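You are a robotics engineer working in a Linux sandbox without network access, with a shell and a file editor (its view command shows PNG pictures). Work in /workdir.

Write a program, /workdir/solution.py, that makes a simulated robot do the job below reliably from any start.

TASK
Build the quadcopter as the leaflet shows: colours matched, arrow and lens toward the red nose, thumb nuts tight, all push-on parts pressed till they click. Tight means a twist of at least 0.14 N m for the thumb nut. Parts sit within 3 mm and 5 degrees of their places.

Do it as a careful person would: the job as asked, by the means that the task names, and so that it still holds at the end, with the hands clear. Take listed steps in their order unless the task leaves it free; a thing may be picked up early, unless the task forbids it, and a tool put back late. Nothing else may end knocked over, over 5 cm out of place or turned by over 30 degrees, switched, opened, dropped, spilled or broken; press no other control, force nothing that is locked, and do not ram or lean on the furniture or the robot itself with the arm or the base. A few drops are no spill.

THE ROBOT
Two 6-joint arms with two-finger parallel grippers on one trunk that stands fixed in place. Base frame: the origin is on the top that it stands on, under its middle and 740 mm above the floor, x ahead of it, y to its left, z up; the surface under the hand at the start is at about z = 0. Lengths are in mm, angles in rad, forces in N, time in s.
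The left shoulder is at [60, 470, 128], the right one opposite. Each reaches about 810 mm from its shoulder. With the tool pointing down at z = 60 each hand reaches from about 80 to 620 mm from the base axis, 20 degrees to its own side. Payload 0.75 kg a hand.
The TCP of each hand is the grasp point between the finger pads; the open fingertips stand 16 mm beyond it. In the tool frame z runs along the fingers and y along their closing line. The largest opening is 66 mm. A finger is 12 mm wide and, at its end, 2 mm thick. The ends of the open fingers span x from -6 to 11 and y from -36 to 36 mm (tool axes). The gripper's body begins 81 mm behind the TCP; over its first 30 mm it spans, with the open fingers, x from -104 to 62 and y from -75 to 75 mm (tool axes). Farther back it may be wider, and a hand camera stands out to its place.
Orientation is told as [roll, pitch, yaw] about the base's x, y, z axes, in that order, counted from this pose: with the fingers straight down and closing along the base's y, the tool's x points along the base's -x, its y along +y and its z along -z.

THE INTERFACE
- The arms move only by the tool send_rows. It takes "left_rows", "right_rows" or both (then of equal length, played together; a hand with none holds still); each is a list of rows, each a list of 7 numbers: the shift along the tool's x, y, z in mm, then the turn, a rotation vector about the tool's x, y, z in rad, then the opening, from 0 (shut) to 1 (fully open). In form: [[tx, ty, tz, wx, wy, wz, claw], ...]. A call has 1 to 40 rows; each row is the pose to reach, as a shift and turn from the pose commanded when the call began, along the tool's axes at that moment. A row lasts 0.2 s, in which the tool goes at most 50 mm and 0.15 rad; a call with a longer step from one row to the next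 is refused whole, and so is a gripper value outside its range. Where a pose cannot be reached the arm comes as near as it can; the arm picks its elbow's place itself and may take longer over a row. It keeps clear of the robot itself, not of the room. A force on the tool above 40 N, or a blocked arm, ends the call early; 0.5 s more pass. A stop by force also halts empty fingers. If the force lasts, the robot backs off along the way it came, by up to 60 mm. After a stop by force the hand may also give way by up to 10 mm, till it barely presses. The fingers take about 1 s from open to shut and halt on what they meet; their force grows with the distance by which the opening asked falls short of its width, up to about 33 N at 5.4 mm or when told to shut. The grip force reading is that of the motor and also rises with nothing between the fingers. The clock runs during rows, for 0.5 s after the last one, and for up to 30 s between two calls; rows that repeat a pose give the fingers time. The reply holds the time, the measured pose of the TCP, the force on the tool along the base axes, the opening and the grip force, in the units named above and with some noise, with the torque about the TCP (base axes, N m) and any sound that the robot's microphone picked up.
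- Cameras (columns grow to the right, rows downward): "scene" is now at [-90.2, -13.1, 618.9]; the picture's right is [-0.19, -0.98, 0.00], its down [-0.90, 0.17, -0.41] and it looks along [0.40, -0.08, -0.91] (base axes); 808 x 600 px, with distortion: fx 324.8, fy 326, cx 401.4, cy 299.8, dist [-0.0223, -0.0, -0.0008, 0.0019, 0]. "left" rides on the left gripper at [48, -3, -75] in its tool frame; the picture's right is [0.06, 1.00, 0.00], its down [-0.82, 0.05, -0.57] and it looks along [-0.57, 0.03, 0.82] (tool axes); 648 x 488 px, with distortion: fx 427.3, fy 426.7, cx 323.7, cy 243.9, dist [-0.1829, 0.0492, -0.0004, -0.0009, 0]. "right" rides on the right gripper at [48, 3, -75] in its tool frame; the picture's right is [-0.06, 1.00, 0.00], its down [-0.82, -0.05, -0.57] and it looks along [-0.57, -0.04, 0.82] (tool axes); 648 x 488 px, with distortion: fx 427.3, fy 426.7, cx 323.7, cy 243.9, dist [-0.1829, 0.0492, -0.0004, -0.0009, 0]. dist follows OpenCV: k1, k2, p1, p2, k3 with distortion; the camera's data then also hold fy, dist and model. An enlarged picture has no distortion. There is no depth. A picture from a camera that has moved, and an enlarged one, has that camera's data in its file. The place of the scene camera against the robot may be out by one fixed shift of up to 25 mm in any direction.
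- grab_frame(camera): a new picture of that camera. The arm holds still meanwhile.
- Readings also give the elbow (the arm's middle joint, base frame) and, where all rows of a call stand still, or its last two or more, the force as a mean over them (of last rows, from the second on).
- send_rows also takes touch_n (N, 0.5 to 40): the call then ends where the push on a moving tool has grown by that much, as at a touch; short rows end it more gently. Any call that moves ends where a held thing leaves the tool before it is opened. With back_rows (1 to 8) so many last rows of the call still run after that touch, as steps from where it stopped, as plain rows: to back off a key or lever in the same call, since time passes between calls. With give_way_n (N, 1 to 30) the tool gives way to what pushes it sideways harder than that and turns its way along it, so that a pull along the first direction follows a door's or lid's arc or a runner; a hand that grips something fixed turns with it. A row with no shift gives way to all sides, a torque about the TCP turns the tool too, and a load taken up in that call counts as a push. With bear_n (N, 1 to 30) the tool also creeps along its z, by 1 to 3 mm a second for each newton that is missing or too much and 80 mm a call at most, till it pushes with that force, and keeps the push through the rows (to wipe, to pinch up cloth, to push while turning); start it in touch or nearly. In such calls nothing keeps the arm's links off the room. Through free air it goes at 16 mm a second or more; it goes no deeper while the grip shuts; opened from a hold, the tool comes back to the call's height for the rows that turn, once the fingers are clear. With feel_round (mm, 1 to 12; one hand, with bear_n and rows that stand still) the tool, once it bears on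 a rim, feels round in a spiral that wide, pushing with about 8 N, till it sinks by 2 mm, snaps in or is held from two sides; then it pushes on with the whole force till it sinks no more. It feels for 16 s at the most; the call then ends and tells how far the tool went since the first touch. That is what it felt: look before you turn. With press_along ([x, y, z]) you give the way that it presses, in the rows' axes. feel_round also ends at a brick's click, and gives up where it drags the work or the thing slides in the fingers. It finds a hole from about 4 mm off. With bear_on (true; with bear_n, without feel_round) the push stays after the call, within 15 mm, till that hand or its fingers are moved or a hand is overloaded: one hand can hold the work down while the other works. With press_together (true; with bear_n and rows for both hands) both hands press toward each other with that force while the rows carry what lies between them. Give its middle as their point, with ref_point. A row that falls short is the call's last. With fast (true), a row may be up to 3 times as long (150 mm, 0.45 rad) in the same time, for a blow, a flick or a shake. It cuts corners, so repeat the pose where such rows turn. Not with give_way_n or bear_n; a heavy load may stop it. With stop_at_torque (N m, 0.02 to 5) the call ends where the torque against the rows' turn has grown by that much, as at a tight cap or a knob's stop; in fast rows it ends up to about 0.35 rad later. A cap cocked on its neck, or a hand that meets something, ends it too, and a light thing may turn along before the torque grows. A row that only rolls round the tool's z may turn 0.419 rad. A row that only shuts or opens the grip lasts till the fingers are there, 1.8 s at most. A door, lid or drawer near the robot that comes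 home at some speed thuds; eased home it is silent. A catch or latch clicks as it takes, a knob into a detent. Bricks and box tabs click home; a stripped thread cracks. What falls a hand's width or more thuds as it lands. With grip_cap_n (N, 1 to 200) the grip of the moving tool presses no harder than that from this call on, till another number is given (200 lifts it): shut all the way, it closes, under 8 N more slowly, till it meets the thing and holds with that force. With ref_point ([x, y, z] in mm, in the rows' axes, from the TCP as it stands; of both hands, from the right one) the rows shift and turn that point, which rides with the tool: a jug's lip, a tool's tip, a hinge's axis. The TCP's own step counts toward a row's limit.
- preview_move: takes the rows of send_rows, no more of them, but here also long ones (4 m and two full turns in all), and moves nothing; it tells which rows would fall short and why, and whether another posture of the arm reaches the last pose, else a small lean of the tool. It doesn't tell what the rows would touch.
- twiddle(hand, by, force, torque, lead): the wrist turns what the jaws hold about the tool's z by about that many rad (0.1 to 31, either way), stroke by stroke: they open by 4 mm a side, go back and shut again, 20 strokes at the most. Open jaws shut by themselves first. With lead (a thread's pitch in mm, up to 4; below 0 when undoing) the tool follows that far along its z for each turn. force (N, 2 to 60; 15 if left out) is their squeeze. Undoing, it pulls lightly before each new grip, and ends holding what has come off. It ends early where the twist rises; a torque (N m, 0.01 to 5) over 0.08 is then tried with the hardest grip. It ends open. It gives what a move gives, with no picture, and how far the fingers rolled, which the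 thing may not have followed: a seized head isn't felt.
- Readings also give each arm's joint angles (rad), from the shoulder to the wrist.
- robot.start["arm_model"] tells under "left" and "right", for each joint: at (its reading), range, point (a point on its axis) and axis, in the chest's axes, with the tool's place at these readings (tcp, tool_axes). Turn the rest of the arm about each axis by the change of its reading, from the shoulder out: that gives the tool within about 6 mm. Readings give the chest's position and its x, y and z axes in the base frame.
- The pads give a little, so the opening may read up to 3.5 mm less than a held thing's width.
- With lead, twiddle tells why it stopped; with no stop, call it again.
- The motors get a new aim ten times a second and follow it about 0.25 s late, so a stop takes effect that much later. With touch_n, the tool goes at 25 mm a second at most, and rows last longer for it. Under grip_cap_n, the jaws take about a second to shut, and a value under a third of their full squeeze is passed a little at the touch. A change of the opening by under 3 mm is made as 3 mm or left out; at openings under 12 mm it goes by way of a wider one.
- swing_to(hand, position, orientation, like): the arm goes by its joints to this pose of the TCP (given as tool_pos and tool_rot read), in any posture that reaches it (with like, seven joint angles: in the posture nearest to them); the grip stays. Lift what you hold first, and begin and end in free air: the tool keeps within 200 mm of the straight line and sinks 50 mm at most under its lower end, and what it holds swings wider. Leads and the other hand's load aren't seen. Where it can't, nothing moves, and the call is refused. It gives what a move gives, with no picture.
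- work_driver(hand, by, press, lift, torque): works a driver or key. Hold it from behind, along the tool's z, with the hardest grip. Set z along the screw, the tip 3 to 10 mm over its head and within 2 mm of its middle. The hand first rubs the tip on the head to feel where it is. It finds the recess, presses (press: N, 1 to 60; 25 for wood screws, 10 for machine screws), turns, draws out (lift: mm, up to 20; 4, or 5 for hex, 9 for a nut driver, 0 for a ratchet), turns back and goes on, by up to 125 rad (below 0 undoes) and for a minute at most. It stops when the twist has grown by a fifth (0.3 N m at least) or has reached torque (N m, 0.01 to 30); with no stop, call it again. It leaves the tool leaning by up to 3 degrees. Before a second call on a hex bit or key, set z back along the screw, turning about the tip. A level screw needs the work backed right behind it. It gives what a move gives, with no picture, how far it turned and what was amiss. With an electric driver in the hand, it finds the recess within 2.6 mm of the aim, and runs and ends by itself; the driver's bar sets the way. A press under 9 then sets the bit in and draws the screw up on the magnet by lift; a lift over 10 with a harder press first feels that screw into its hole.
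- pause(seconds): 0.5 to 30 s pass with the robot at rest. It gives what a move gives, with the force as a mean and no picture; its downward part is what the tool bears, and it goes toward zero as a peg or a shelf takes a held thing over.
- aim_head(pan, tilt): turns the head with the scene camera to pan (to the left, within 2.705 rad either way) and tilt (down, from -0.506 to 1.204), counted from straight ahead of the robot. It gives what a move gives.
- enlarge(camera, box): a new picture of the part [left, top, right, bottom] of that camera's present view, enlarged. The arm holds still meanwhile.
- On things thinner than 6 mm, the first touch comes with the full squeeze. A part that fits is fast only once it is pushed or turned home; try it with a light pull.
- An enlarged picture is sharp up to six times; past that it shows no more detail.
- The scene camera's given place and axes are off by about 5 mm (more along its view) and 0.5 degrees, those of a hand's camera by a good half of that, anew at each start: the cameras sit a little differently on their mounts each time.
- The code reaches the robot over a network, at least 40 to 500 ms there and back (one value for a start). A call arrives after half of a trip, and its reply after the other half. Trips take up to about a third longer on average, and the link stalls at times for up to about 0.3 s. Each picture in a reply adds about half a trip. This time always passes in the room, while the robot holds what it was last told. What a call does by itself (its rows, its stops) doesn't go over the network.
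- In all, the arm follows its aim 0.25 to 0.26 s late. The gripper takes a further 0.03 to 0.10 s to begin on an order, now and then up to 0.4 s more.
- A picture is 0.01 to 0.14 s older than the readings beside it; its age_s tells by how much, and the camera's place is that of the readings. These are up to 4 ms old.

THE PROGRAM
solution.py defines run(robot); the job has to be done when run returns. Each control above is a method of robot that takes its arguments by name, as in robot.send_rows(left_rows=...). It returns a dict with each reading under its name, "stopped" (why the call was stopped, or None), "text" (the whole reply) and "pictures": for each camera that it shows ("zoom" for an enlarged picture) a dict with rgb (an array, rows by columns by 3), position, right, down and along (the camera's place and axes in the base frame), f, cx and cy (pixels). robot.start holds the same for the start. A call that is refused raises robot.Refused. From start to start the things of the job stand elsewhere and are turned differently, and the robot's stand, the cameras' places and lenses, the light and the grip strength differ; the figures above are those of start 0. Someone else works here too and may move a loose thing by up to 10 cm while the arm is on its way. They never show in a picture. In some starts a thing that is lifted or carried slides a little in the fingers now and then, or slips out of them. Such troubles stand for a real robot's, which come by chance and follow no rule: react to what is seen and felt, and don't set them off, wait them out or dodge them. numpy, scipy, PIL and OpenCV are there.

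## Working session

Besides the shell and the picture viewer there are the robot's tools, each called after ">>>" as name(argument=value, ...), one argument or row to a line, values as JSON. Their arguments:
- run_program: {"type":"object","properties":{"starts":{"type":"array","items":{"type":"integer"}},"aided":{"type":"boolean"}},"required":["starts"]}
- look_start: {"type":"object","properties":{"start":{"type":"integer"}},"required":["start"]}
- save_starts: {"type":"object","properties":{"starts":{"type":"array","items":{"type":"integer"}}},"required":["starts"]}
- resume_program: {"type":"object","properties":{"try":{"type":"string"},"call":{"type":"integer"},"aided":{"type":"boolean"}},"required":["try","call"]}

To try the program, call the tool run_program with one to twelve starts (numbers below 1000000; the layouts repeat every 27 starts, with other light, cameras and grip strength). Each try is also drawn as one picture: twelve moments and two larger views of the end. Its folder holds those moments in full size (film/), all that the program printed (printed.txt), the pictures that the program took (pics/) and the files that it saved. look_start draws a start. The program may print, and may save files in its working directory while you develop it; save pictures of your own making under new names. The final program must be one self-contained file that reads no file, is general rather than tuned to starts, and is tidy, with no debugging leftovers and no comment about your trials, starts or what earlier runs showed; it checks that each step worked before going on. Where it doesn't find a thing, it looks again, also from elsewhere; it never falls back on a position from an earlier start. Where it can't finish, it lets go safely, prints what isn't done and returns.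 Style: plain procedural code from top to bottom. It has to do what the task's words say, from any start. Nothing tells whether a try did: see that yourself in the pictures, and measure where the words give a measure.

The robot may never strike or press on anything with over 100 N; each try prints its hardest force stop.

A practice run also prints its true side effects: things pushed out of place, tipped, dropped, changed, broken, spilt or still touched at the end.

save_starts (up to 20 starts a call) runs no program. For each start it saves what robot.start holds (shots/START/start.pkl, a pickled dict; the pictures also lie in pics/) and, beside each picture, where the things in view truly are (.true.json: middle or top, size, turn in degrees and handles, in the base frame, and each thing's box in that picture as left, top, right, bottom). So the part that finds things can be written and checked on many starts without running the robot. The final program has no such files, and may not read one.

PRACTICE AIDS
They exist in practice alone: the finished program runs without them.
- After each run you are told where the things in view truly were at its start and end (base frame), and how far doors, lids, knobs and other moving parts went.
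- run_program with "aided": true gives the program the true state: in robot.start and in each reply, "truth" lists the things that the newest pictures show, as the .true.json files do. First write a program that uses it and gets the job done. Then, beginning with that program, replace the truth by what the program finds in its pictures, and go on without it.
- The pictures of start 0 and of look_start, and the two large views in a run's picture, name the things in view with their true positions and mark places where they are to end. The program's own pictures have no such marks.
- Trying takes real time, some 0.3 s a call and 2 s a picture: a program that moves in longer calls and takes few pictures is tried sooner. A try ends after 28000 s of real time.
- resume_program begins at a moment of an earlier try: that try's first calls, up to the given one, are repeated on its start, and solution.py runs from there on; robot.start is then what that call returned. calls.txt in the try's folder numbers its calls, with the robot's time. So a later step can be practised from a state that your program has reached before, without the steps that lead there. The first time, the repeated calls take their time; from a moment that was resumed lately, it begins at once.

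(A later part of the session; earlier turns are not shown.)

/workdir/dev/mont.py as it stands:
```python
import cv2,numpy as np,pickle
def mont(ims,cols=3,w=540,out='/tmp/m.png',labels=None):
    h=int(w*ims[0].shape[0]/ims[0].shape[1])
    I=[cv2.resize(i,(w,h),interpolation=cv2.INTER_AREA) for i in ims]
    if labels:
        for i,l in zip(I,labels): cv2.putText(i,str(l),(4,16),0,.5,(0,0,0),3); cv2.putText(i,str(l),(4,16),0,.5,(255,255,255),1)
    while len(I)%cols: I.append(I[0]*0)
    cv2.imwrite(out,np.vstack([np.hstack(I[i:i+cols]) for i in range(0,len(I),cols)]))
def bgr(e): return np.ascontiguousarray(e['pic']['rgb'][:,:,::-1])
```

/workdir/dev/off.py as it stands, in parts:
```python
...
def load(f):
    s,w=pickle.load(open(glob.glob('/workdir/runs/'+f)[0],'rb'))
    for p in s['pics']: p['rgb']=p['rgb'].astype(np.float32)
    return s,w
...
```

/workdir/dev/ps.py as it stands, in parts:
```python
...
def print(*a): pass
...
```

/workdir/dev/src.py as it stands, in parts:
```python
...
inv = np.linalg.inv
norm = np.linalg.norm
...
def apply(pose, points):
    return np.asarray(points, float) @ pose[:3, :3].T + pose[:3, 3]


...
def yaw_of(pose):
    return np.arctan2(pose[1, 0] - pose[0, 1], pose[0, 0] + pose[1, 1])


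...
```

>>> run_program(
  starts=[121,122,123,124,125,126,127,128,129,130,131,132],
)

```text
start 121: the program ran to its end; ended at 1904 s after 1422 calls; force stops 0; side effects: none; picture: runs/069_start121/film.png
truly, at the start (base frame, mm): drone body middle [148.0, -54.0, 15.0], turned 143.0 degrees; motor arm middle [196.0, 131.0, 19.0], turned 76.0 degrees; motor arm middle [164.0, 292.0, 19.0], turned 99.0 degrees; motor arm middle [300.0, 155.0, 19.0], turned 86.0 degrees; motor arm middle [216.0, 246.0, 19.0], turned 88.0 degrees; top deck middle [438.0, 161.0, 7.0], turned 40.0 degrees; canopy middle [370.0, -164.0, 12.0], turned -56.0 degrees; battery pack middle [516.0, -478.0, 13.0], turned 41.0 degrees; drone camera middle [298.0, -397.0, 11.0], turned 116.0 degrees; propeller middle [385.0, -282.0, 9.0], turned 7.0 degrees; propeller middle [407.0, -377.0, 9.0], turned 167.0 degrees; propeller middle [364.0, 1.0, 9.0], turned 111.0 degrees; thumb nut middle [317.0, -459.0, 7.0], turned -59.0 degrees
truly, at the end (base frame, mm): drone body middle [238.0, -40.0, 15.0], turned 9.0 degrees; motor arm middle [282.0, 42.0, 22.0], turned 56.0 degrees; motor arm middle [170.0, 26.0, 22.0], turned 141.0 degrees; motor arm middle [187.0, -89.0, 22.0], turned -126.0 degrees; motor arm middle [301.0, -70.0, 22.0], turned -34.0 degrees; top deck middle [233.0, -6.0, 24.0], turned 9.0 degrees; canopy middle [236.0, -23.0, 33.0], turned -170.0 degrees; battery pack middle [228.0, 26.0, 34.0], turned 8.0 degrees; drone camera middle [243.0, -73.0, 32.0], turned 8.0 degrees; antenna middle [223.0, 61.0, 44.0], turned 99.0 degrees; propeller middle [171.0, -113.0, 45.0], turned -36.0 degrees; propeller middle [325.0, -87.0, 45.0], turned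 -34.0 degrees; propeller middle [298.0, 66.0, 45.0], turned 176.0 degrees; thumb nut middle [207.0, -62.0, 27.0], turned -63.0 degrees; thumb nut middle [264.0, 15.0, 27.0], turned 90.0 degrees; thumb nut middle [274.0, -52.0, 27.0], turned 147.0 degrees
The quadcopter is built.

start 122: the program ran to its end; ended at 2019 s after 1419 calls; force stops 0; side effects: none; picture: runs/069_start122/film.png
truly, at the start (base frame, mm): drone body middle [304.0, -41.0, 15.0], turned 10.0 degrees; motor arm middle [167.0, 207.0, 19.0], turned 99.0 degrees; motor arm middle [168.0, 342.0, 19.0], turned 53.0 degrees; motor arm middle [326.0, 216.0, 19.0], turned 117.0 degrees; motor arm middle [269.0, 378.0, 19.0], turned 88.0 degrees; top deck middle [388.0, 378.0, 7.0], turned -8.0 degrees; flight controller middle [154.0, 124.0, 7.0], turned -130.0 degrees; canopy middle [135.0, 31.0, 12.0], turned 179.0 degrees; battery pack middle [144.0, -222.0, 13.0], turned -87.0 degrees; drone camera middle [487.0, -179.0, 11.0], turned 125.0 degrees; antenna middle [281.0, 454.0, 8.0], turned 98.0 degrees; propeller middle [146.0, -87.0, 9.0], turned -113.0 degrees; propeller middle [272.0, -244.0, 9.0], turned 34.0 degrees; propeller middle [445.0, -5.0, 9.0], turned -141.0 degrees; propeller middle [648.0, -303.0, 9.0], turned 49.0 degrees; thumb nut middle [488.0, 151.0, 7.0], turned 155.0 degrees
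truly, at the end (base frame, mm): drone body middle [210.0, 36.0, 15.0], turned -178.0 degrees; motor arm middle [266.0, 79.0, 22.0], turned 48.0 degrees; motor arm middle [269.0, -37.0, 22.0], turned -45.0 degrees; motor arm middle [157.0, -41.0, 22.0], turned -131.0 degrees; motor arm middle [152.0, 73.0, 22.0], turned 138.0 degrees; top deck middle [212.0, 1.0, 24.0], turned -178.0 degrees; canopy middle [211.0, 18.0, 33.0], turned 92.0 degrees; battery pack middle [213.0, -32.0, 34.0], turned 2.0 degrees; drone camera middle [210.0, 69.0, 32.0], turned -178.0 degrees; antenna middle [214.0, -67.0, 44.0], turned 91.0 degrees; propeller middle [138.0, -63.0, 45.0], turned -101.0 degrees; propeller middle [130.0, 92.0, 45.0], turned -42.0 degrees; propeller middle [286.0, 100.0, 45.0], turned -103.0 degrees; propeller middle [289.0, -58.0, 45.0], turned 44.0 degrees; thumb nut middle [176.0, 51.0, 27.0], turned -85.0 degrees; thumb nut middle [244.0, 54.0, 27.0], turned 127.0 degrees
arm: the orange arm slipped out of the fingers
The quadcopter is built.

start 123: the program ran to its end; ended at 2649 s after 1456 calls; force stops 0; side effects: none; picture: runs/069_start123/film.png
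truly, at the start (base frame, mm): drone body middle [131.0, -94.0, 15.0], turned -109.0 degrees; motor arm middle [202.0, 263.0, 19.0], turned 126.0 degrees; motor arm middle [293.0, 241.0, 19.0], turned 101.0 degrees; motor arm middle [295.0, 400.0, 19.0], turned 86.0 degrees; top deck middle [460.0, 356.0, 7.0], turned -168.0 degrees; flight controller middle [256.0, 52.0, 7.0], turned 178.0 degrees; canopy middle [415.0, -113.0, 12.0], turned -41.0 degrees; battery pack middle [184.0, 13.0, 13.0], turned 128.0 degrees; drone camera middle [268.0, -105.0, 11.0], turned 64.0 degrees; antenna middle [130.0, 59.0, 8.0], turned 102.0 degrees; propeller middle [402.0, 1.0, 9.0], turned -180.0 degrees; propeller middle [322.0, -500.0, 9.0], turned -165.0 degrees; propeller middle [337.0, 117.0, 9.0], turned 30.0 degrees; propeller middle [262.0, -442.0, 9.0], turned -163.0 degrees; thumb nut middle [296.0, -205.0, 7.0], turned -8.0 degrees; thumb nut middle [257.0, -273.0, 7.0], turned 63.0 degrees
truly, at the end (base frame, mm): drone body middle [220.0, 20.0, 15.0], turned -174.0 degrees; motor arm middle [271.0, 68.0, 22.0], turned 54.0 degrees; motor arm middle [283.0, -49.0, 22.0], turned -41.0 degrees; motor arm middle [170.0, -59.0, 22.0], turned -131.0 degrees; motor arm middle [158.0, 54.0, 22.0], turned 141.0 degrees; top deck middle [223.0, -15.0, 24.0], turned -174.0 degrees; canopy middle [221.0, 2.0, 33.0], turned 7.0 degrees; battery pack middle [226.0, -47.0, 34.0], turned -174.0 degrees; drone camera middle [216.0, 52.0, 32.0], turned -173.0 degrees; antenna middle [230.0, -82.0, 44.0], turned -8.0 degrees; propeller middle [151.0, -81.0, 45.0], turned -161.0 degrees; propeller middle [136.0, 73.0, 45.0], turned 142.0 degrees; propeller middle [289.0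, 91.0, 45.0], turned 55.0 degrees; propeller middle [305.0, -68.0, 45.0], turned 140.0 degrees
arm: the antenna is not where it was
arm: no way is found to move the antenna
The quadcopter is built.

start 124: the program ran to its end; ended at 2623 s after 1753 calls; force stops 0; side effects: none; picture: runs/069_start124/film.png
truly, at the start (base frame, mm): drone body middle [404.0, 0.0, 15.0], turned 164.0 degrees; motor arm middle [259.0, 138.0, 19.0], turned 82.0 degrees; motor arm middle [373.0, 276.0, 19.0], turned 90.0 degrees; motor arm middle [362.0, 160.0, 19.0], turned 68.0 degrees; motor arm middle [280.0, 291.0, 19.0], turned 66.0 degrees; top deck middle [510.0, 255.0, 7.0], turned 145.0 degrees; flight controller middle [199.0, -347.0, 7.0], turned 68.0 degrees; canopy middle [80.0, -128.0, 12.0], turned -146.0 degrees; battery pack middle [284.0, -2.0, 13.0], turned 172.0 degrees; drone camera middle [186.0, -207.0, 11.0], turned 15.0 degrees; propeller middle [331.0, -383.0, 9.0], turned -150.0 degrees; propeller middle [373.0, -196.0, 9.0], turned 161.0 degrees; propeller middle [490.0, -312.0, 9.0], turned -73.0 degrees; propeller middle [614.0, -347.0, 9.0], turned -25.0 degrees; thumb nut middle [365.0, -143.0, 7.0], turned 73.0 degrees; thumb nut middle [434.0, -292.0, 7.0], turned 144.0 degrees
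truly, at the end (base frame, mm): drone body middle [247.0, -23.0, 15.0], turned 86.0 degrees; motor arm middle [285.0, -82.0, 22.0], turned -46.0 degrees; motor arm middle [168.0, -74.0, 22.0], turned -141.0 degrees; motor arm middle [176.0, 37.0, 22.0], turned 133.0 degrees; motor arm middle [290.0, 33.0, 22.0], turned 43.0 degrees; top deck middle [211.0, -20.0, 24.0], turned 86.0 degrees; canopy middle [229.0, -22.0, 33.0], turned 176.0 degrees; battery pack middle [179.0, -18.0, 34.0], turned 86.0 degrees; drone camera middle [279.0, -25.0, 32.0], turned 85.0 degrees; antenna middle [144.0, -16.0, 44.0], turned -178.0 degrees; propeller middle [311.0, 53.0, 45.0], turned -168.0 degrees; propeller middle [305.0, -103.0, 45.0], turned 163.0 degrees; propeller middle [146.0, -92.0, 45.0], turned 99.0 degrees; thumb nut middle [266.0, 10.0, 27.0], turned -31.0 degrees; thumb nut middle [261.0, -58.0, 27.0], turned 60.0 degrees; thumb nut middle [198.0, 14.0, 27.0], turned 134.0 degrees
arm: the purple arm slipped out of the fingers
nut: the drone is not where it was
The quadcopter is built.

start 125: the program ran to its end; ended at 2343 s after 1614 calls; force stops 0; side effects: none; picture: runs/069_start125/film.png
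truly, at the start (base frame, mm): drone body middle [439.0, 195.0, 15.0], turned -105.0 degrees; motor arm middle [166.0, 174.0, 19.0], turned 116.0 degrees; motor arm middle [217.0, 384.0, 19.0], turned 113.0 degrees; motor arm middle [282.0, 244.0, 19.0], turned 107.0 degrees; motor arm middle [359.0, 335.0, 19.0], turned 87.0 degrees; top deck middle [480.0, 370.0, 7.0], turned 54.0 degrees; flight controller middle [308.0, 50.0, 7.0], turned -35.0 degrees; canopy middle [241.0, -155.0, 12.0], turned -42.0 degrees; battery pack middle [352.0, -322.0, 13.0], turned -118.0 degrees; drone camera middle [433.0, -464.0, 11.0], turned 156.0 degrees; antenna middle [266.0, 125.0, 8.0], turned 13.0 degrees; propeller middle [226.0, -262.0, 9.0], turned 62.0 degrees; propeller middle [151.0, -98.0, 9.0], turned 132.0 degrees; propeller middle [387.0, -95.0, 9.0], turned 178.0 degrees; propeller middle [353.0, -57.0, 9.0], turned 6.0 degrees; thumb nut middle [435.0, 28.0, 7.0], turned 11.0 degrees
truly, at the end (base frame, mm): drone body middle [258.0, -26.0, 15.0], turned 96.0 degrees; motor arm middle [178.0, 22.0, 22.0], turned 143.0 degrees; motor arm middle [190.0, -89.0, 22.0], turned -131.0 degrees; motor arm middle [306.0, -77.0, 22.0], turned -36.0 degrees; motor arm middle [291.0, 37.0, 22.0], turned 54.0 degrees; top deck middle [224.0, -30.0, 24.0], turned 97.0 degrees; canopy middle [241.0, -28.0, 33.0], turned -83.0 degrees; battery pack middle [191.0, -34.0, 34.0], turned 97.0 degrees; drone camera middle [291.0, -22.0, 32.0], turned 96.0 degrees; antenna middle [156.0, -38.0, 44.0], turned -98.0 degrees; propeller middle [154.0, 39.0, 45.0], turned -37.0 degrees; propeller middle [171.0, -111.0, 45.0], turned 139.0 degrees; propeller middle [329.0, -94.0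, 45.0], turned 144.0 degrees; propeller middle [308.0, 60.0, 45.0], turned -157.0 degrees; thumb nut middle [211.0, -65.0, 27.0], turned -84.0 degrees; thumb nut middle [279.0, -58.0, 27.0], turned 141.0 degrees
arm: the body slipped out of the fingers
deck: the deck slipped out of the fingers
The quadcopter is built.

start 126: the program ran to its end; ended at 2013 s after 1449 calls; force stops 0; side effects: none; picture: runs/069_start126/film.png
truly, at the start (base frame, mm): drone body middle [251.0, -58.0, 15.0], turned 179.0 degrees; motor arm middle [385.0, 176.0, 19.0], turned 60.0 degrees; motor arm middle [340.0, 333.0, 19.0], turned 72.0 degrees; flight controller middle [377.0, -94.0, 7.0], turned 152.0 degrees; drone camera middle [304.0, -302.0, 11.0], turned 34.0 degrees; propeller middle [457.0, -187.0, 9.0], turned 32.0 degrees; propeller middle [408.0, -378.0, 9.0], turned 107.0 degrees; propeller middle [604.0, -230.0, 9.0], turned -37.0 degrees; propeller middle [447.0, -249.0, 9.0], turned 2.0 degrees; thumb nut middle [346.0, 79.0, 7.0], turned -60.0 degrees; thumb nut middle [407.0, -7.0, 7.0], turned -166.0 degrees; quadcopter leaflet middle [635.0, 58.0, 133.0], turned -93.0 degrees
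truly, at the end (base frame, mm): drone body middle [219.0, 46.0, 15.0], turned -165.0 degrees; motor arm middle [184.0, -41.0, 22.0], turned -118.0 degrees; motor arm middle [293.0, -12.0, 22.0], turned -32.0 degrees; motor arm middle [263.0, 100.0, 22.0], turned 61.0 degrees; motor arm middle [153.0, 69.0, 22.0], turned 152.0 degrees; top deck middle [228.0, 12.0, 24.0], turned -165.0 degrees; canopy middle [224.0, 29.0, 33.0], turned -75.0 degrees; battery pack middle [237.0, -19.0, 34.0], turned -165.0 degrees; drone camera middle [211.0, 78.0, 32.0], turned -164.0 degrees; antenna middle [245.0, -53.0, 44.0], turned -44.0 degrees; propeller middle [277.0, 125.0, 45.0], turned 31.0 degrees; thumb nut middle [182.0, 54.0, 27.0], turned 82.0 degrees; thumb nut middle [248.0, 71.0, 27.0], turned -127.0 degrees; thumb nut middle [200.0, -12.0, 27.0], turned -104.0 degrees; thumb nut middle [265.0, 6.0, 27.0], turned 49.0 degrees
nut: the nut is not where it was
battery: the battery slipped out of the fingers
antenna: the antenna slipped out of the fingers
The quadcopter is built.

start 127: the program ran to its end; ended at 2502 s after 1529 calls; force stops 0; side effects: none; picture: runs/069_start127/film.png
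truly, at the start (base frame, mm): drone body middle [371.0, 103.0, 15.0], turned -163.0 degrees; motor arm middle [96.0, 129.0, 19.0], turned 110.0 degrees; motor arm middle [217.0, 307.0, 19.0], turned 92.0 degrees; motor arm middle [217.0, 110.0, 19.0], turned 107.0 degrees; motor arm middle [304.0, 357.0, 19.0], turned 118.0 degrees; top deck middle [55.0, 279.0, 7.0], turned -4.0 degrees; flight controller middle [252.0, 19.0, 7.0], turned 166.0 degrees; canopy middle [279.0, -180.0, 12.0], turned 37.0 degrees; battery pack middle [268.0, -351.0, 13.0], turned -50.0 degrees; drone camera middle [150.0, 10.0, 11.0], turned -72.0 degrees; antenna middle [334.0, 251.0, 8.0], turned -154.0 degrees; propeller middle [411.0, -64.0, 9.0], turned -154.0 degrees; propeller middle [426.0, -387.0, 9.0], turned -175.0 degrees; propeller middle [27.0, -230.0, 9.0], turned 77.0 degrees; propeller middle [447.0, -306.0, 9.0], turned -147.0 degrees; thumb nut middle [92.0, -84.0, 7.0], turned 65.0 degrees
truly, at the end (base frame, mm): drone body middle [251.0, -7.0, 15.0], turned 89.0 degrees; motor arm middle [178.0, 52.0, 22.0], turned 133.0 degrees; motor arm middle [175.0, -61.0, 22.0], turned -139.0 degrees; motor arm middle [292.0, -64.0, 22.0], turned -44.0 degrees; motor arm middle [292.0, 50.0, 22.0], turned 44.0 degrees; top deck middle [216.0, -6.0, 24.0], turned 89.0 degrees; canopy middle [233.0, -6.0, 33.0], turned -1.0 degrees; battery pack middle [184.0, -5.0, 34.0], turned -91.0 degrees; drone camera middle [284.0, -7.0, 32.0], turned 89.0 degrees; antenna middle [149.0, -5.0, 44.0], turned -180.0 degrees; propeller middle [313.0, -84.0, 45.0], turned 166.0 degrees; propeller middle [313.0, 70.0, 45.0], turned -137.0 degrees; propeller middle [159.0, 73.0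, 45.0], turned -77.0 degrees; propeller middle [154.0, -81.0, 45.0], turned 42.0 degrees; thumb nut middle [268.0, -41.0, 27.0], turned -4.0 degrees; thumb nut middle [200.0, -40.0, 27.0], turned -117.0 degrees
arm: the camera is not where it was
The quadcopter is built.

start 128: the program ran to its end; ended at 2269 s after 1453 calls; force stops 0; side effects: none; picture: runs/069_start128/film.png
truly, at the start (base frame, mm): drone body middle [323.0, 6.0, 15.0], turned -158.0 degrees; motor arm middle [144.0, 153.0, 19.0], turned 68.0 degrees; motor arm middle [180.0, 291.0, 19.0], turned 108.0 degrees; motor arm middle [420.0, 169.0, 19.0], turned 55.0 degrees; motor arm middle [294.0, 279.0, 19.0], turned 74.0 degrees; top deck middle [478.0, 384.0, 7.0], turned 151.0 degrees; flight controller middle [328.0, -163.0, 7.0], turned 161.0 degrees; canopy middle [198.0, -127.0, 12.0], turned -172.0 degrees; battery pack middle [439.0, -23.0, 13.0], turned 26.0 degrees; drone camera middle [224.0, -376.0, 11.0], turned -102.0 degrees; antenna middle [235.0, 162.0, 8.0], turned 108.0 degrees; propeller middle [101.0, -231.0, 9.0], turned -15.0 degrees; propeller middle [382.0, -367.0, 9.0], turned 23.0 degrees; propeller middle [422.0, -206.0, 9.0], turned 65.0 degrees; propeller middle [580.0, -387.0, 9.0], turned -62.0 degrees; thumb nut middle [329.0, 191.0, 7.0], turned 81.0 degrees
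truly, at the end (base frame, mm): drone body middle [247.0, 15.0, 15.0], turned 110.0 degrees; motor arm middle [305.0, -25.0, 22.0], turned -25.0 degrees; motor arm middle [196.0, -63.0, 22.0], turned -118.0 degrees; motor arm middle [158.0, 43.0, 22.0], turned 155.0 degrees; motor arm middle [265.0, 82.0, 22.0], turned 66.0 degrees; top deck middle [215.0, 4.0, 24.0], turned 110.0 degrees; canopy middle [231.0, 9.0, 33.0], turned -161.0 degrees; battery pack middle [184.0, -7.0, 34.0], turned -71.0 degrees; drone camera middle [279.0, 26.0, 32.0], turned 109.0 degrees; antenna middle [151.0, -19.0, 44.0], turned -163.0 degrees; propeller middle [131.0, 55.0, 45.0], turned -55.0 degrees; propeller middle [276.0, 109.0, 45.0], turned -83.0 degrees; propeller middle [331.0, -37.0, 45.0], turned -176.0 degrees; propeller middle [183.0, -89.0, 45.0], turned 153.0 degrees; thumb nut middle [251.0, 52.0, 27.0], turned 124.0 degrees; thumb nut middle [211.0, -35.0, 27.0], turned 59.0 degrees
nut: the nut is not where it was
The quadcopter is built.

start 129: the program ran to its end; ended at 2096 s after 1376 calls; force stops 0; side effects: none; picture: runs/069_start129/film.png
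truly, at the start (base frame, mm): drone body middle [231.0, 57.0, 15.0], turned -65.0 degrees; motor arm middle [75.0, 118.0, 19.0], turned 127.0 degrees; motor arm middle [170.0, 308.0, 19.0], turned 105.0 degrees; motor arm middle [336.0, 226.0, 19.0], turned 92.0 degrees; motor arm middle [302.0, 370.0, 19.0], turned 108.0 degrees; top deck middle [450.0, 440.0, 7.0], turned 44.0 degrees; flight controller middle [237.0, -144.0, 7.0], turned -104.0 degrees; canopy middle [53.0, -271.0, 12.0], turned -38.0 degrees; battery pack middle [277.0, -397.0, 13.0], turned -110.0 degrees; drone camera middle [271.0, -227.0, 11.0], turned 156.0 degrees; antenna middle [477.0, 311.0, 8.0], turned 42.0 degrees; propeller middle [535.0, -323.0, 9.0], turned 104.0 degrees; propeller middle [375.0, -48.0, 9.0], turned 47.0 degrees; propeller middle [367.0, 81.0, 9.0], turned 130.0 degrees; propeller middle [435.0, -459.0, 9.0], turned 64.0 degrees; thumb nut middle [178.0, -212.0, 7.0], turned 40.0 degrees
truly, at the end (base frame, mm): drone body middle [232.0, -49.0, 15.0], turned -9.0 degrees; motor arm middle [168.0, -80.0, 22.0], turned -144.0 degrees; motor arm middle [188.0, 35.0, 22.0], turned 124.0 degrees; motor arm middle [299.0, 16.0, 22.0], turned 38.0 degrees; motor arm middle [282.0, -98.0, 22.0], turned -55.0 degrees; top deck middle [237.0, -15.0, 24.0], turned -9.0 degrees; canopy middle [234.0, -32.0, 33.0], turned 171.0 degrees; battery pack middle [242.0, 18.0, 34.0], turned -9.0 degrees; drone camera middle [226.0, -82.0, 32.0], turned -9.0 degrees; antenna middle [248.0, 52.0, 44.0], turned 83.0 degrees; propeller middle [145.0, -97.0, 45.0], turned -144.0 degrees; propeller middle [172.0, 59.0, 45.0], turned -145.0 degrees; propeller middle [322.0, 33.0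, 45.0], turned -22.0 degrees; propeller middle [298.0, -121.0, 45.0], turned -24.0 degrees; thumb nut middle [263.0, -71.0, 27.0], turned -33.0 degrees; thumb nut middle [196.0, -60.0, 27.0], turned 178.0 degrees
The quadcopter is built.

start 130: the program ran to its end; ended at 2224 s after 1403 calls; force stops 0; side effects: none; picture: runs/069_start130/film.png
truly, at the start (base frame, mm): drone body middle [247.0, 50.0, 15.0], turned -6.0 degrees; motor arm middle [139.0, 191.0, 19.0], turned 121.0 degrees; motor arm middle [183.0, 336.0, 19.0], turned 110.0 degrees; motor arm middle [276.0, 208.0, 19.0], turned 77.0 degrees; motor arm middle [312.0, 338.0, 19.0], turned 118.0 degrees; top deck middle [537.0, 310.0, 7.0], turned -17.0 degrees; flight controller middle [418.0, -415.0, 7.0], turned -26.0 degrees; canopy middle [173.0, -105.0, 12.0], turned -149.0 degrees; battery pack middle [194.0, -385.0, 13.0], turned -158.0 degrees; drone camera middle [410.0, -278.0, 11.0], turned -143.0 degrees; antenna middle [343.0, 16.0, 8.0], turned 60.0 degrees; propeller middle [520.0, -480.0, 9.0], turned -148.0 degrees; propeller middle [385.0, -35.0, 9.0], turned 176.0 degrees; propeller middle [383.0, -217.0, 9.0], turned -14.0 degrees; propeller middle [506.0, -323.0, 9.0], turned -52.0 degrees; thumb nut middle [142.0, 34.0, 7.0], turned -57.0 degrees
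truly, at the end (base frame, mm): drone body middle [218.0, -40.0, 15.0], turned 8.0 degrees; motor arm middle [167.0, -89.0, 22.0], turned -126.0 degrees; motor arm middle [151.0, 27.0, 22.0], turned 141.0 degrees; motor arm middle [262.0, 43.0, 22.0], turned 56.0 degrees; motor arm middle [280.0, -70.0, 22.0], turned -36.0 degrees; top deck middle [213.0, -5.0, 24.0], turned 8.0 degrees; canopy middle [216.0, -23.0, 33.0], turned -81.0 degrees; battery pack middle [208.0, 27.0, 34.0], turned 9.0 degrees; drone camera middle [223.0, -73.0, 32.0], turned 9.0 degrees; antenna middle [203.0, 61.0, 44.0], turned 99.0 degrees; propeller middle [150.0, -112.0, 45.0], turned 145.0 degrees; propeller middle [304.0, -87.0, 45.0], turned 145.0 degrees; propeller middle [278.0, 67.0, 45.0], turned 116.0 degrees; propeller middle [129.0, 45.0, 45.0], turned -38.0 degrees; thumb nut middle [254.0, -51.0, 27.0], turned -124.0 degrees; thumb nut middle [177.0, 6.0, 27.0], turned 125.0 degrees
The quadcopter is built.

start 131: the program ran to its end; ended at 1969 s after 1429 calls; force stops 0; side effects: none; picture: runs/069_start131/film.png
truly, at the start (base frame, mm): drone body middle [333.0, -66.0, 15.0], turned 2.0 degrees; motor arm middle [220.0, 169.0, 19.0], turned 56.0 degrees; motor arm middle [255.0, 317.0, 19.0], turned 88.0 degrees; motor arm middle [426.0, 169.0, 19.0], turned 79.0 degrees; motor arm middle [352.0, 211.0, 19.0], turned 73.0 degrees; top deck middle [458.0, 25.0, 7.0], turned 0.0 degrees; flight controller middle [225.0, 26.0, 7.0], turned -111.0 degrees; canopy middle [427.0, -111.0, 12.0], turned 28.0 degrees; battery pack middle [271.0, -341.0, 13.0], turned 143.0 degrees; drone camera middle [531.0, -275.0, 11.0], turned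 -84.0 degrees; antenna middle [308.0, 74.0, 8.0], turned 109.0 degrees; propeller middle [142.0, -208.0, 9.0], turned -81.0 degrees; propeller middle [441.0, -291.0, 9.0], turned 84.0 degrees; propeller middle [361.0, -236.0, 9.0], turned 31.0 degrees; propeller middle [497.0, -413.0, 9.0], turned 67.0 degrees; thumb nut middle [275.0, -417.0, 7.0], turned -35.0 degrees
truly, at the end (base frame, mm): drone body middle [220.0, -20.0, 15.0], turned 0.0 degrees; motor arm middle [277.0, 53.0, 22.0], turned 44.0 degrees; motor arm middle [164.0, 55.0, 22.0], turned 133.0 degrees; motor arm middle [163.0, -60.0, 22.0], turned -136.0 degrees; motor arm middle [278.0, -60.0, 22.0], turned -44.0 degrees; top deck middle [221.0, 15.0, 24.0], turned 0.0 degrees; canopy middle [221.0, -3.0, 33.0], turned 180.0 degrees; battery pack middle [221.0, 47.0, 34.0], turned 180.0 degrees; drone camera middle [220.0, -53.0, 32.0], turned 0.0 degrees; antenna middle [221.0, 82.0, 44.0], turned 90.0 degrees; propeller middle [298.0, 73.0, 45.0], turned 43.0 degrees; propeller middle [144.0, 76.0, 45.0], turned -77.0 degrees; propeller middle [142.0, -80.0, 45.0], turned -136.0 degrees; propeller middle [299.0, -80.0, 45.0], turned 46.0 degrees; thumb nut middle [186.0, -37.0, 27.0], turned -146.0 degrees; thumb nut middle [254.0, 31.0, 27.0], turned -146.0 degrees
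nut: the drone is not where it was
camera: the camera is not where it was
camera: the camera lies otherwise than it did
The quadcopter is built.

start 132: the program ran to its end; ended at 2077 s after 1537 calls; force stops 0; side effects: none; picture: runs/069_start132/film.png
truly, at the start (base frame, mm): drone body middle [267.0, 87.0, 15.0], turned 66.0 degrees; motor arm middle [197.0, 217.0, 19.0], turned 91.0 degrees; motor arm middle [199.0, 364.0, 19.0], turned 69.0 degrees; motor arm middle [290.0, 304.0, 19.0], turned 110.0 degrees; motor arm middle [245.0, 474.0, 19.0], turned 117.0 degrees; top deck middle [406.0, 298.0, 7.0], turned -13.0 degrees; flight controller middle [104.0, 65.0, 7.0], turned 62.0 degrees; canopy middle [56.0, -295.0, 12.0], turned 52.0 degrees; battery pack middle [410.0, 127.0, 13.0], turned 87.0 degrees; drone camera middle [483.0, -283.0, 11.0], turned -166.0 degrees; antenna middle [304.0, 207.0, 8.0], turned -174.0 degrees; propeller middle [298.0, -160.0, 9.0], turned -127.0 degrees; propeller middle [292.0, -380.0, 9.0], turned 45.0 degrees; propeller middle [386.0, -290.0, 9.0], turned -78.0 degrees; propeller middle [401.0, -31.0, 9.0], turned 173.0 degrees; thumb nut middle [419.0, -166.0, 7.0], turned 92.0 degrees
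truly, at the end (base frame, mm): drone body middle [203.0, 17.0, 15.0], turned 179.0 degrees; motor arm middle [261.0, 57.0, 22.0], turned 46.0 degrees; motor arm middle [259.0, -58.0, 22.0], turned -44.0 degrees; motor arm middle [145.0, -57.0, 22.0], turned -134.0 degrees; motor arm middle [147.0, 57.0, 22.0], turned 134.0 degrees; top deck middle [203.0, -18.0, 24.0], turned 179.0 degrees; canopy middle [203.0, -1.0, 33.0], turned 88.0 degrees; battery pack middle [202.0, -51.0, 34.0], turned -1.0 degrees; drone camera middle [204.0, 50.0, 32.0], turned 179.0 degrees; antenna middle [201.0, -86.0, 44.0], turned 87.0 degrees; propeller middle [125.0, -77.0, 45.0], turned 136.0 degrees; propeller middle [127.0, 78.0, 45.0], turned -16.0 degrees; propeller middle [281.0, 78.0, 45.0], turned -105.0 degrees; propeller middle [280.0, -78.0, 45.0], turned 135.0 degrees; thumb nut middle [236.0, -35.0, 27.0], turned 103.0 degrees; thumb nut middle [237.0, 33.0, 27.0], turned 89.0 degrees
arm: the purple arm slipped out of the fingers
nut: the nut is not where it was
The quadcopter is built.
```

```bash
cd /workdir; cp solution.py dev/old/final069.py; ls runs/069_start125 runs/069_start125/film start0 start0/pics | head -50; python -c "
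import cv2; print(cv2.imread('runs/069_start125/film.png').shape)"; ls shots | head -3; ls shots/0 shots/0/pics 2>/dev/null; head -c 1200 shots/$(ls shots | head -1)/pics/000_scene.true.json
```

```text
runs/069_start125:
calls.txt
film
film.png
pics
printed.txt
solution.py

runs/069_start125/film:
00_0s.png
01_68s.png
02_129s.png
03_236s.png
04_368s.png
05_558s.png
06_817s.png
07_1005s.png
08_1243s.png
09_1612s.png
10_1982s.png
11_2343s.png

start0:
pics

start0/pics:
000_left.json
000_left.png
000_right.json
000_right.png
000_scene.json
000_scene.png
(1000, 1280, 3)
0
1
10
shots/0:
pics
start.pkl

shots/0/pics:
000_left.json
000_left.png
000_left.true.json
000_right.json
000_right.png
000_right.true.json
000_scene.json
000_scene.png
000_scene.true.json
{"time_s": 0.0, "things": [{"name": "drone body", "centre": [252.0, -108.0, 15.0], "size": [95.0, 130.0, 29.0], "yaw": -107.0, "tilt": 0, "foot_top_z": [0.0, 29.0], "box": [391, 235, 438, 291]}, {"name": "motor arm", "centre": [131.0, 43.0, 19.0], "size": [86.0, 28.0, 44.0], "yaw": 54.0, "tilt": 6, "foot_top_z": [-8.0, 45.0], "box": [329, 311, 372, 342]}, {"name": "motor arm", "centre": [169.0, 251.0, 19.0], "size": [86.0, 28.0, 44.0], "yaw": 90.0, "tilt": 6, "foot_top_z": [-8.0, 45.0], "box": [214, 321, 265, 339]}, {"name": "motor arm", "centre": [221.0, 121.0, 19.0], "size": [86.0, 28.0, 44.0], "yaw": 78.0, "tilt": 6, "foot_top_z": [-8.0, 45.0], "box": [283, 283, 328, 301]}, {"name": "motor arm", "centre": [259.0, 291.0, 19.0], "size": [86.0, 28.0, 44.0], "yaw": 104.0, "tilt": 6, "foot_top_z": [-8.0, 45.0], "box": [197, 281, 246, 303]}, {"name": "top deck", "centre": [370.0, 213.0, 7.0], "size": [87.0, 155.0, 14.0], "yaw": -177.0, "tilt": 0, "foot_top_z": [0.0, 14.0], "box": [226, 225, 297, 265]}, {"name": "flight controller",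 "centre": [220.0, -245.0, 7.0], "size": [30.0, 30.0, 13.0], "yaw": -118.0, "tilt": 0, "foot_top_z": [0.0, 13.0], "box": [473, 256, 490, 274]}, {"name": "ca
```

View /workdir/runs/069_start125/film.png

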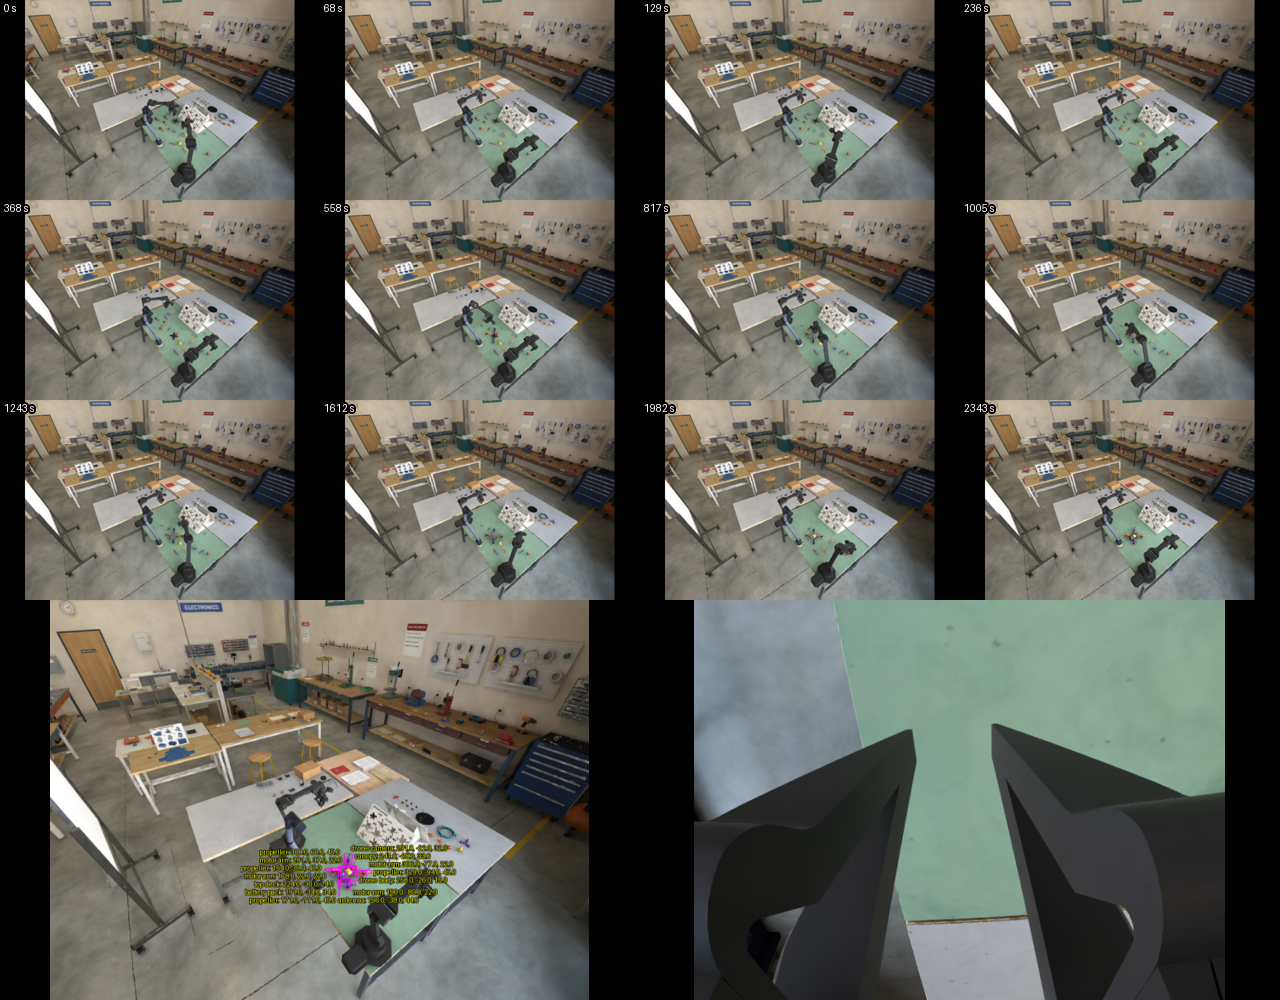

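View /workdir/start0/pics/000_scene.png

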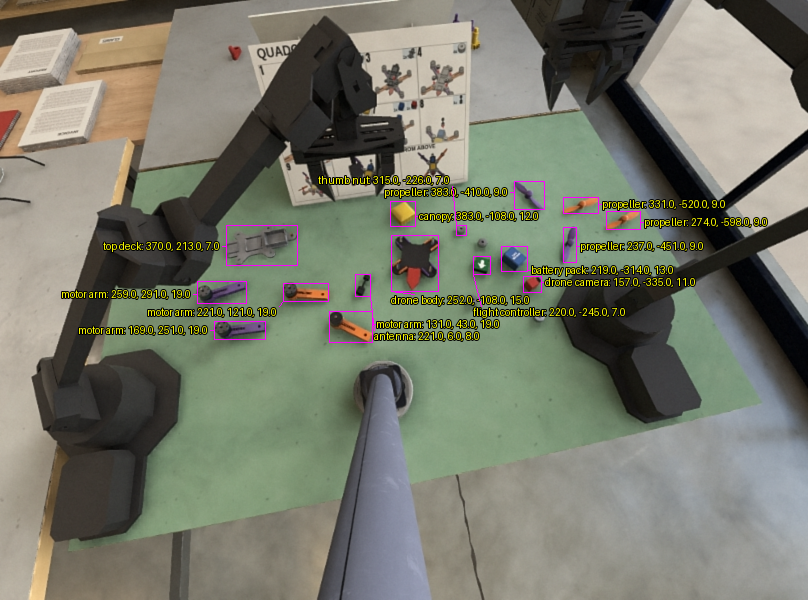

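```bash
cd /workdir; cat runs/069_start125/printed.txt | cut -c1-300; tail -3 runs/069_start125/calls.txt | cut -c1-400; ls runs/069_start125/pics | tail -5; ls runs/069_start125/pics | wc -l; cat start0/pics/000_scene.json | head -c 900; df -h /workdir | tail -1
```

```text
arm: the body slipped out of the fingers
deck: the deck slipped out of the fingers
The quadcopter is built.
1612 2338.6 s send_rows
1613 2339.8 s send_rows
1614 2343.2 s send_rows
960_right.png
975_right.json
975_right.png
988_right.json
988_right.png
678
{"position": [-90.2, -13.1, 618.9], "right": [-0.1854, -0.9827, 0.0], "down": [-0.8977, 0.1694, -0.4068], "along": [0.3997, -0.0754, -0.9135], "f": 324.8, "cx": 401.4, "cy": 299.8, "fy": 326.0, "dist": [-0.0223, -0.0, -0.0008, 0.0019, 0], "model": "radial", "age_s": 0.065}/dev/vda        252G   30G   52G  37% /
```

```bash
cd /workdir/dev; cat > t81.py <<'P'
from off import *
import sys
for d in sorted(glob.glob(f'/workdir/runs/{sys.argv[1]}_start*')):
    F=sorted(glob.glob(d+'/ck*.pkl')); row=[]
    for tag in sys.argv[2:]:
        f=[x for x in F if x.endswith(tag+'.pkl')]
        if not f: continue
        _,w=pickle.load(open(f[-1],'rb'))
        A=sorted([p for p in w['parts'] if p['kind']=='arm' and p['place']=='drone'],key=lambda p:p['corner'])
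        O=[inv(p['ideal'])@p['seat'] for p in A]
        row.append(' yaw '+' '.join('%5.1f'%np.degrees(yaw_of(o)) for o in O)+' motor '+' '.join('%4.1f'%norm(apply(o,(62,0,0))[:2]-(62,0)) for o in O))
    print(d[-8:], ' |'.join(row))
P
python t81.py 065 arm3 propeller3; python t81.py 064 arm3 propeller3
cat > t82.py <<'P'
import numpy as np
D={121:((238,-40,9),(233,-6),(236,-23),(228,26),(243,-73),(223,61),[(171,-113),(325,-87),(298,66)]),
122:((210,36,-178),(212,1),(211,18),(213,-32),(210,69),(214,-67),[(138,-63),(130,92),(286,100),(289,-58)]),
123:((220,20,-174),(223,-15),(221,2),(226,-47),(216,52),(230,-82),[(151,-81),(136,73),(289,91),(305,-68)]),
124:((247,-23,86),(211,-20),(229,-22),(179,-18),(279,-25),(144,-16),[(311,53),(305,-103),(146,-92)]),
125:((258,-26,96),(224,-30),(241,-28),(191,-34),(291,-22),(156,-38),[(154,39),(171,-111),(329,-94),(308,60)]),
127:((251,-7,89),(216,-6),(233,-6),(184,-5),(284,-7),(149,-5),[(313,-84),(313,70),(159,73),(154,-81)]),
128:((247,15,110),(215,4),(231,9),(184,-7),(279,26),(151,-19),[(131,55),(276,109),(331,-37),(183,-89)]),
129:((232,-49,-9),(237,-15),(234,-32),(242,18),(226,-82),(248,52),[(145,-97),(172,59),(322,33),(298,-121)]),
130:((218,-40,8),(213,-5),(216,-23),(208,27),(223,-73),(203,61),[(150,-112),(304,-87),(278,67),(129,45)]),
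131:((220,-20,0),(221,15),(221,-3),(221,47),(220,-53),(221,82),[(298,73),(144,76),(142,-80),(299,-80)]),
132:((203,17,179),(203,-18),(203,-1),(202,-51),(204,50),(201,-86),[(125,-77),(127,78),(281,78),(280,-78)])}
for s,(b,*m,props) in D.items():
    a=np.radians(b[2]-90); u=np.array([np.cos(a),np.sin(a)]); R=np.array([u,[-u[1],u[0]]])
    o=np.mean([np.array(b[:2])-17.3*u,np.array(m[0])+17.6*u,m[1]],0)
    P=(np.array(props)-o)@R.T
    print(s,np.round(np.linalg.norm(P-np.sign(P)*77.78,axis=1),1))
P
python t82.py
```

```text
start109  yaw   0.0  -0.4   0.1   0.5 motor  0.1  0.2  0.1  0.2
start110  yaw   0.3  -0.1   0.2   0.5 motor  0.3  0.1  0.3  0.3 | yaw   1.5   1.0  -0.6   2.1 motor  0.9  0.8  1.3  1.6
start111  yaw  -0.2   0.1   0.6  -0.0 motor  0.1  0.0  0.1  0.1 | yaw  -0.2  -0.0  -0.8   1.8 motor  0.2  0.4  1.3  2.1
start112  yaw   0.4  -0.0   0.3   0.2 motor  0.0  0.0  0.3  0.3 | yaw   1.0   1.6  -2.0   0.8 motor  0.4  1.1  1.6  1.0
start113  yaw   0.4  -0.1  -0.2  -0.9 motor  0.5  0.1  0.3  0.5 | yaw  -0.8  -0.2  -1.3   1.1 motor  0.3  0.5  1.1  1.4
start114  yaw  -0.6   1.6   0.5  -0.2 motor  0.3  0.9  0.2  0.2 | yaw   1.3   1.6  -0.1   1.2 motor  0.8  1.5  0.8  0.8
start115  yaw  -0.0  -0.3   0.0  -0.0 motor  0.4  0.1  0.0  0.0 | yaw   0.6   0.9  -1.6   1.6 motor  0.5  0.9  1.8  2.2
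start116  yaw  -0.5   0.1   0.7  -0.4 motor  0.2  0.8  0.6  0.5 | yaw  -1.8   1.9   1.9  -0.7 motor  2.0  1.3  1.2  0.5
start117  yaw  -0.5  -0.5   0.2  -0.1 motor  0.2  0.3  0.1  0.2 | yaw   0.5   1.1  -2.3  -0.2 motor  1.1  1.2  2.5  0.9
start118  yaw   0.1   0.1  -0.0  -0.1 motor  0.0  0.2  0.2  0.3 | yaw  -0.2   2.5  -0.8  -1.1 motor  0.3  2.9  0.5  0.6
start119  yaw  -0.2  -0.1   0.4   0.4 motor  0.1  0.0  0.5  0.2 | yaw  -1.2  -1.4  -1.7  -1.0 motor  0.5  1.1  1.2  0.7
start120  yaw  -0.0  -0.3   0.3   0.5 motor  0.1  0.3  0.1  0.2 | yaw  -1.8   0.5  -1.0  -0.0 motor  1.5  0.8  0.9  0.4
start100  yaw   0.2  -0.4  -0.5   0.1 motor  0.0  0.3  0.2  0.6 | yaw  -0.7  -0.5  -1.7  -0.7 motor  0.6  0.5  1.1  0.8
start101  yaw   0.1  -0.2   0.1   0.5 motor  0.1  0.2  0.3  0.2 | yaw   0.6  -0.9  -1.8   1.2 motor  0.4  0.4  2.4  1.0
start102  yaw   0.5  -0.0  -0.0   0.3 motor  0.2  0.1  0.3  0.3 | yaw   0.4   1.9  -2.7   0.8 motor  0.0  1.3  3.3  0.9
start103  yaw   0.6   0.3  -0.1   0.1 motor  0.6  0.0  0.4  0.3 | yaw   1.3   1.3  -2.7   1.1 motor  0.6  0.8  3.2  1.0
start104  yaw   0.0   0.4  -0.5   0.2 motor  0.1  0.0  0.2  0.3 | yaw   1.7   0.6  -2.8   2.5 motor  1.1  0.3  2.3  2.8
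start105  yaw  -0.4  -0.3   0.3   0.4 motor  0.3  0.1  0.4  0.2 | yaw  -1.1   0.9  -1.9  -0.5 motor  0.7  0.6  1.9  0.3
start106  yaw   0.1  -0.4  -0.5  -0.2 motor  0.1  0.1  0.3  0.6 | yaw   0.8   0.1  -4.0   0.7 motor  0.7  0.1  3.7  0.5
start107  yaw  -0.5  -0.7   1.0  -0.1 motor  0.2  0.4  0.6  0.1
start108  yaw  -0.2   0.0   0.4   0.4 motor  0.2  0.1  0.3  0.1 | yaw  -1.9  -0.8  -0.2   1.2 motor  1.6  0.6  0.5  1.7
_start97  yaw   0.1  -0.3  -0.2   0.4 motor  0.2  0.1  0.3  0.7 | yaw   1.5  -0.5  -2.3   2.9 motor  1.2  0.2  2.2  3.0
_start98  yaw   0.0  -0.1  -0.1   1.0 motor  0.0  0.2  0.1  0.9 | yaw   1.4   0.5  -3.5   2.1 motor  0.8  0.6  4.5  1.5
_start99  yaw  -0.5  -0.1   0.4   0.3 motor  0.1  0.3  0.3  0.1 | yaw  -0.6   1.5  -2.2   0.7 motor  0.7  1.7  2.4  0.7
121 [0.9 0.8 2.3]
122 [2.2 1.6 1.1 2.8]
123 [2.3 1.4 3.4 2.2]
124 [2.7 4.1 1.8]
125 [2.8 2.6 4.  3.4]
127 [3.5 0.4 2.  1.8]
128 [0.9 1.6 0.2 2.1]
129 [0.4 3.1 1.4 1. ]
130 [1.5 2.  4.3 2. ]
131 [2.1 1.5 1.  0.8]
132 [1.1 0.7 2.4 1.8]
```

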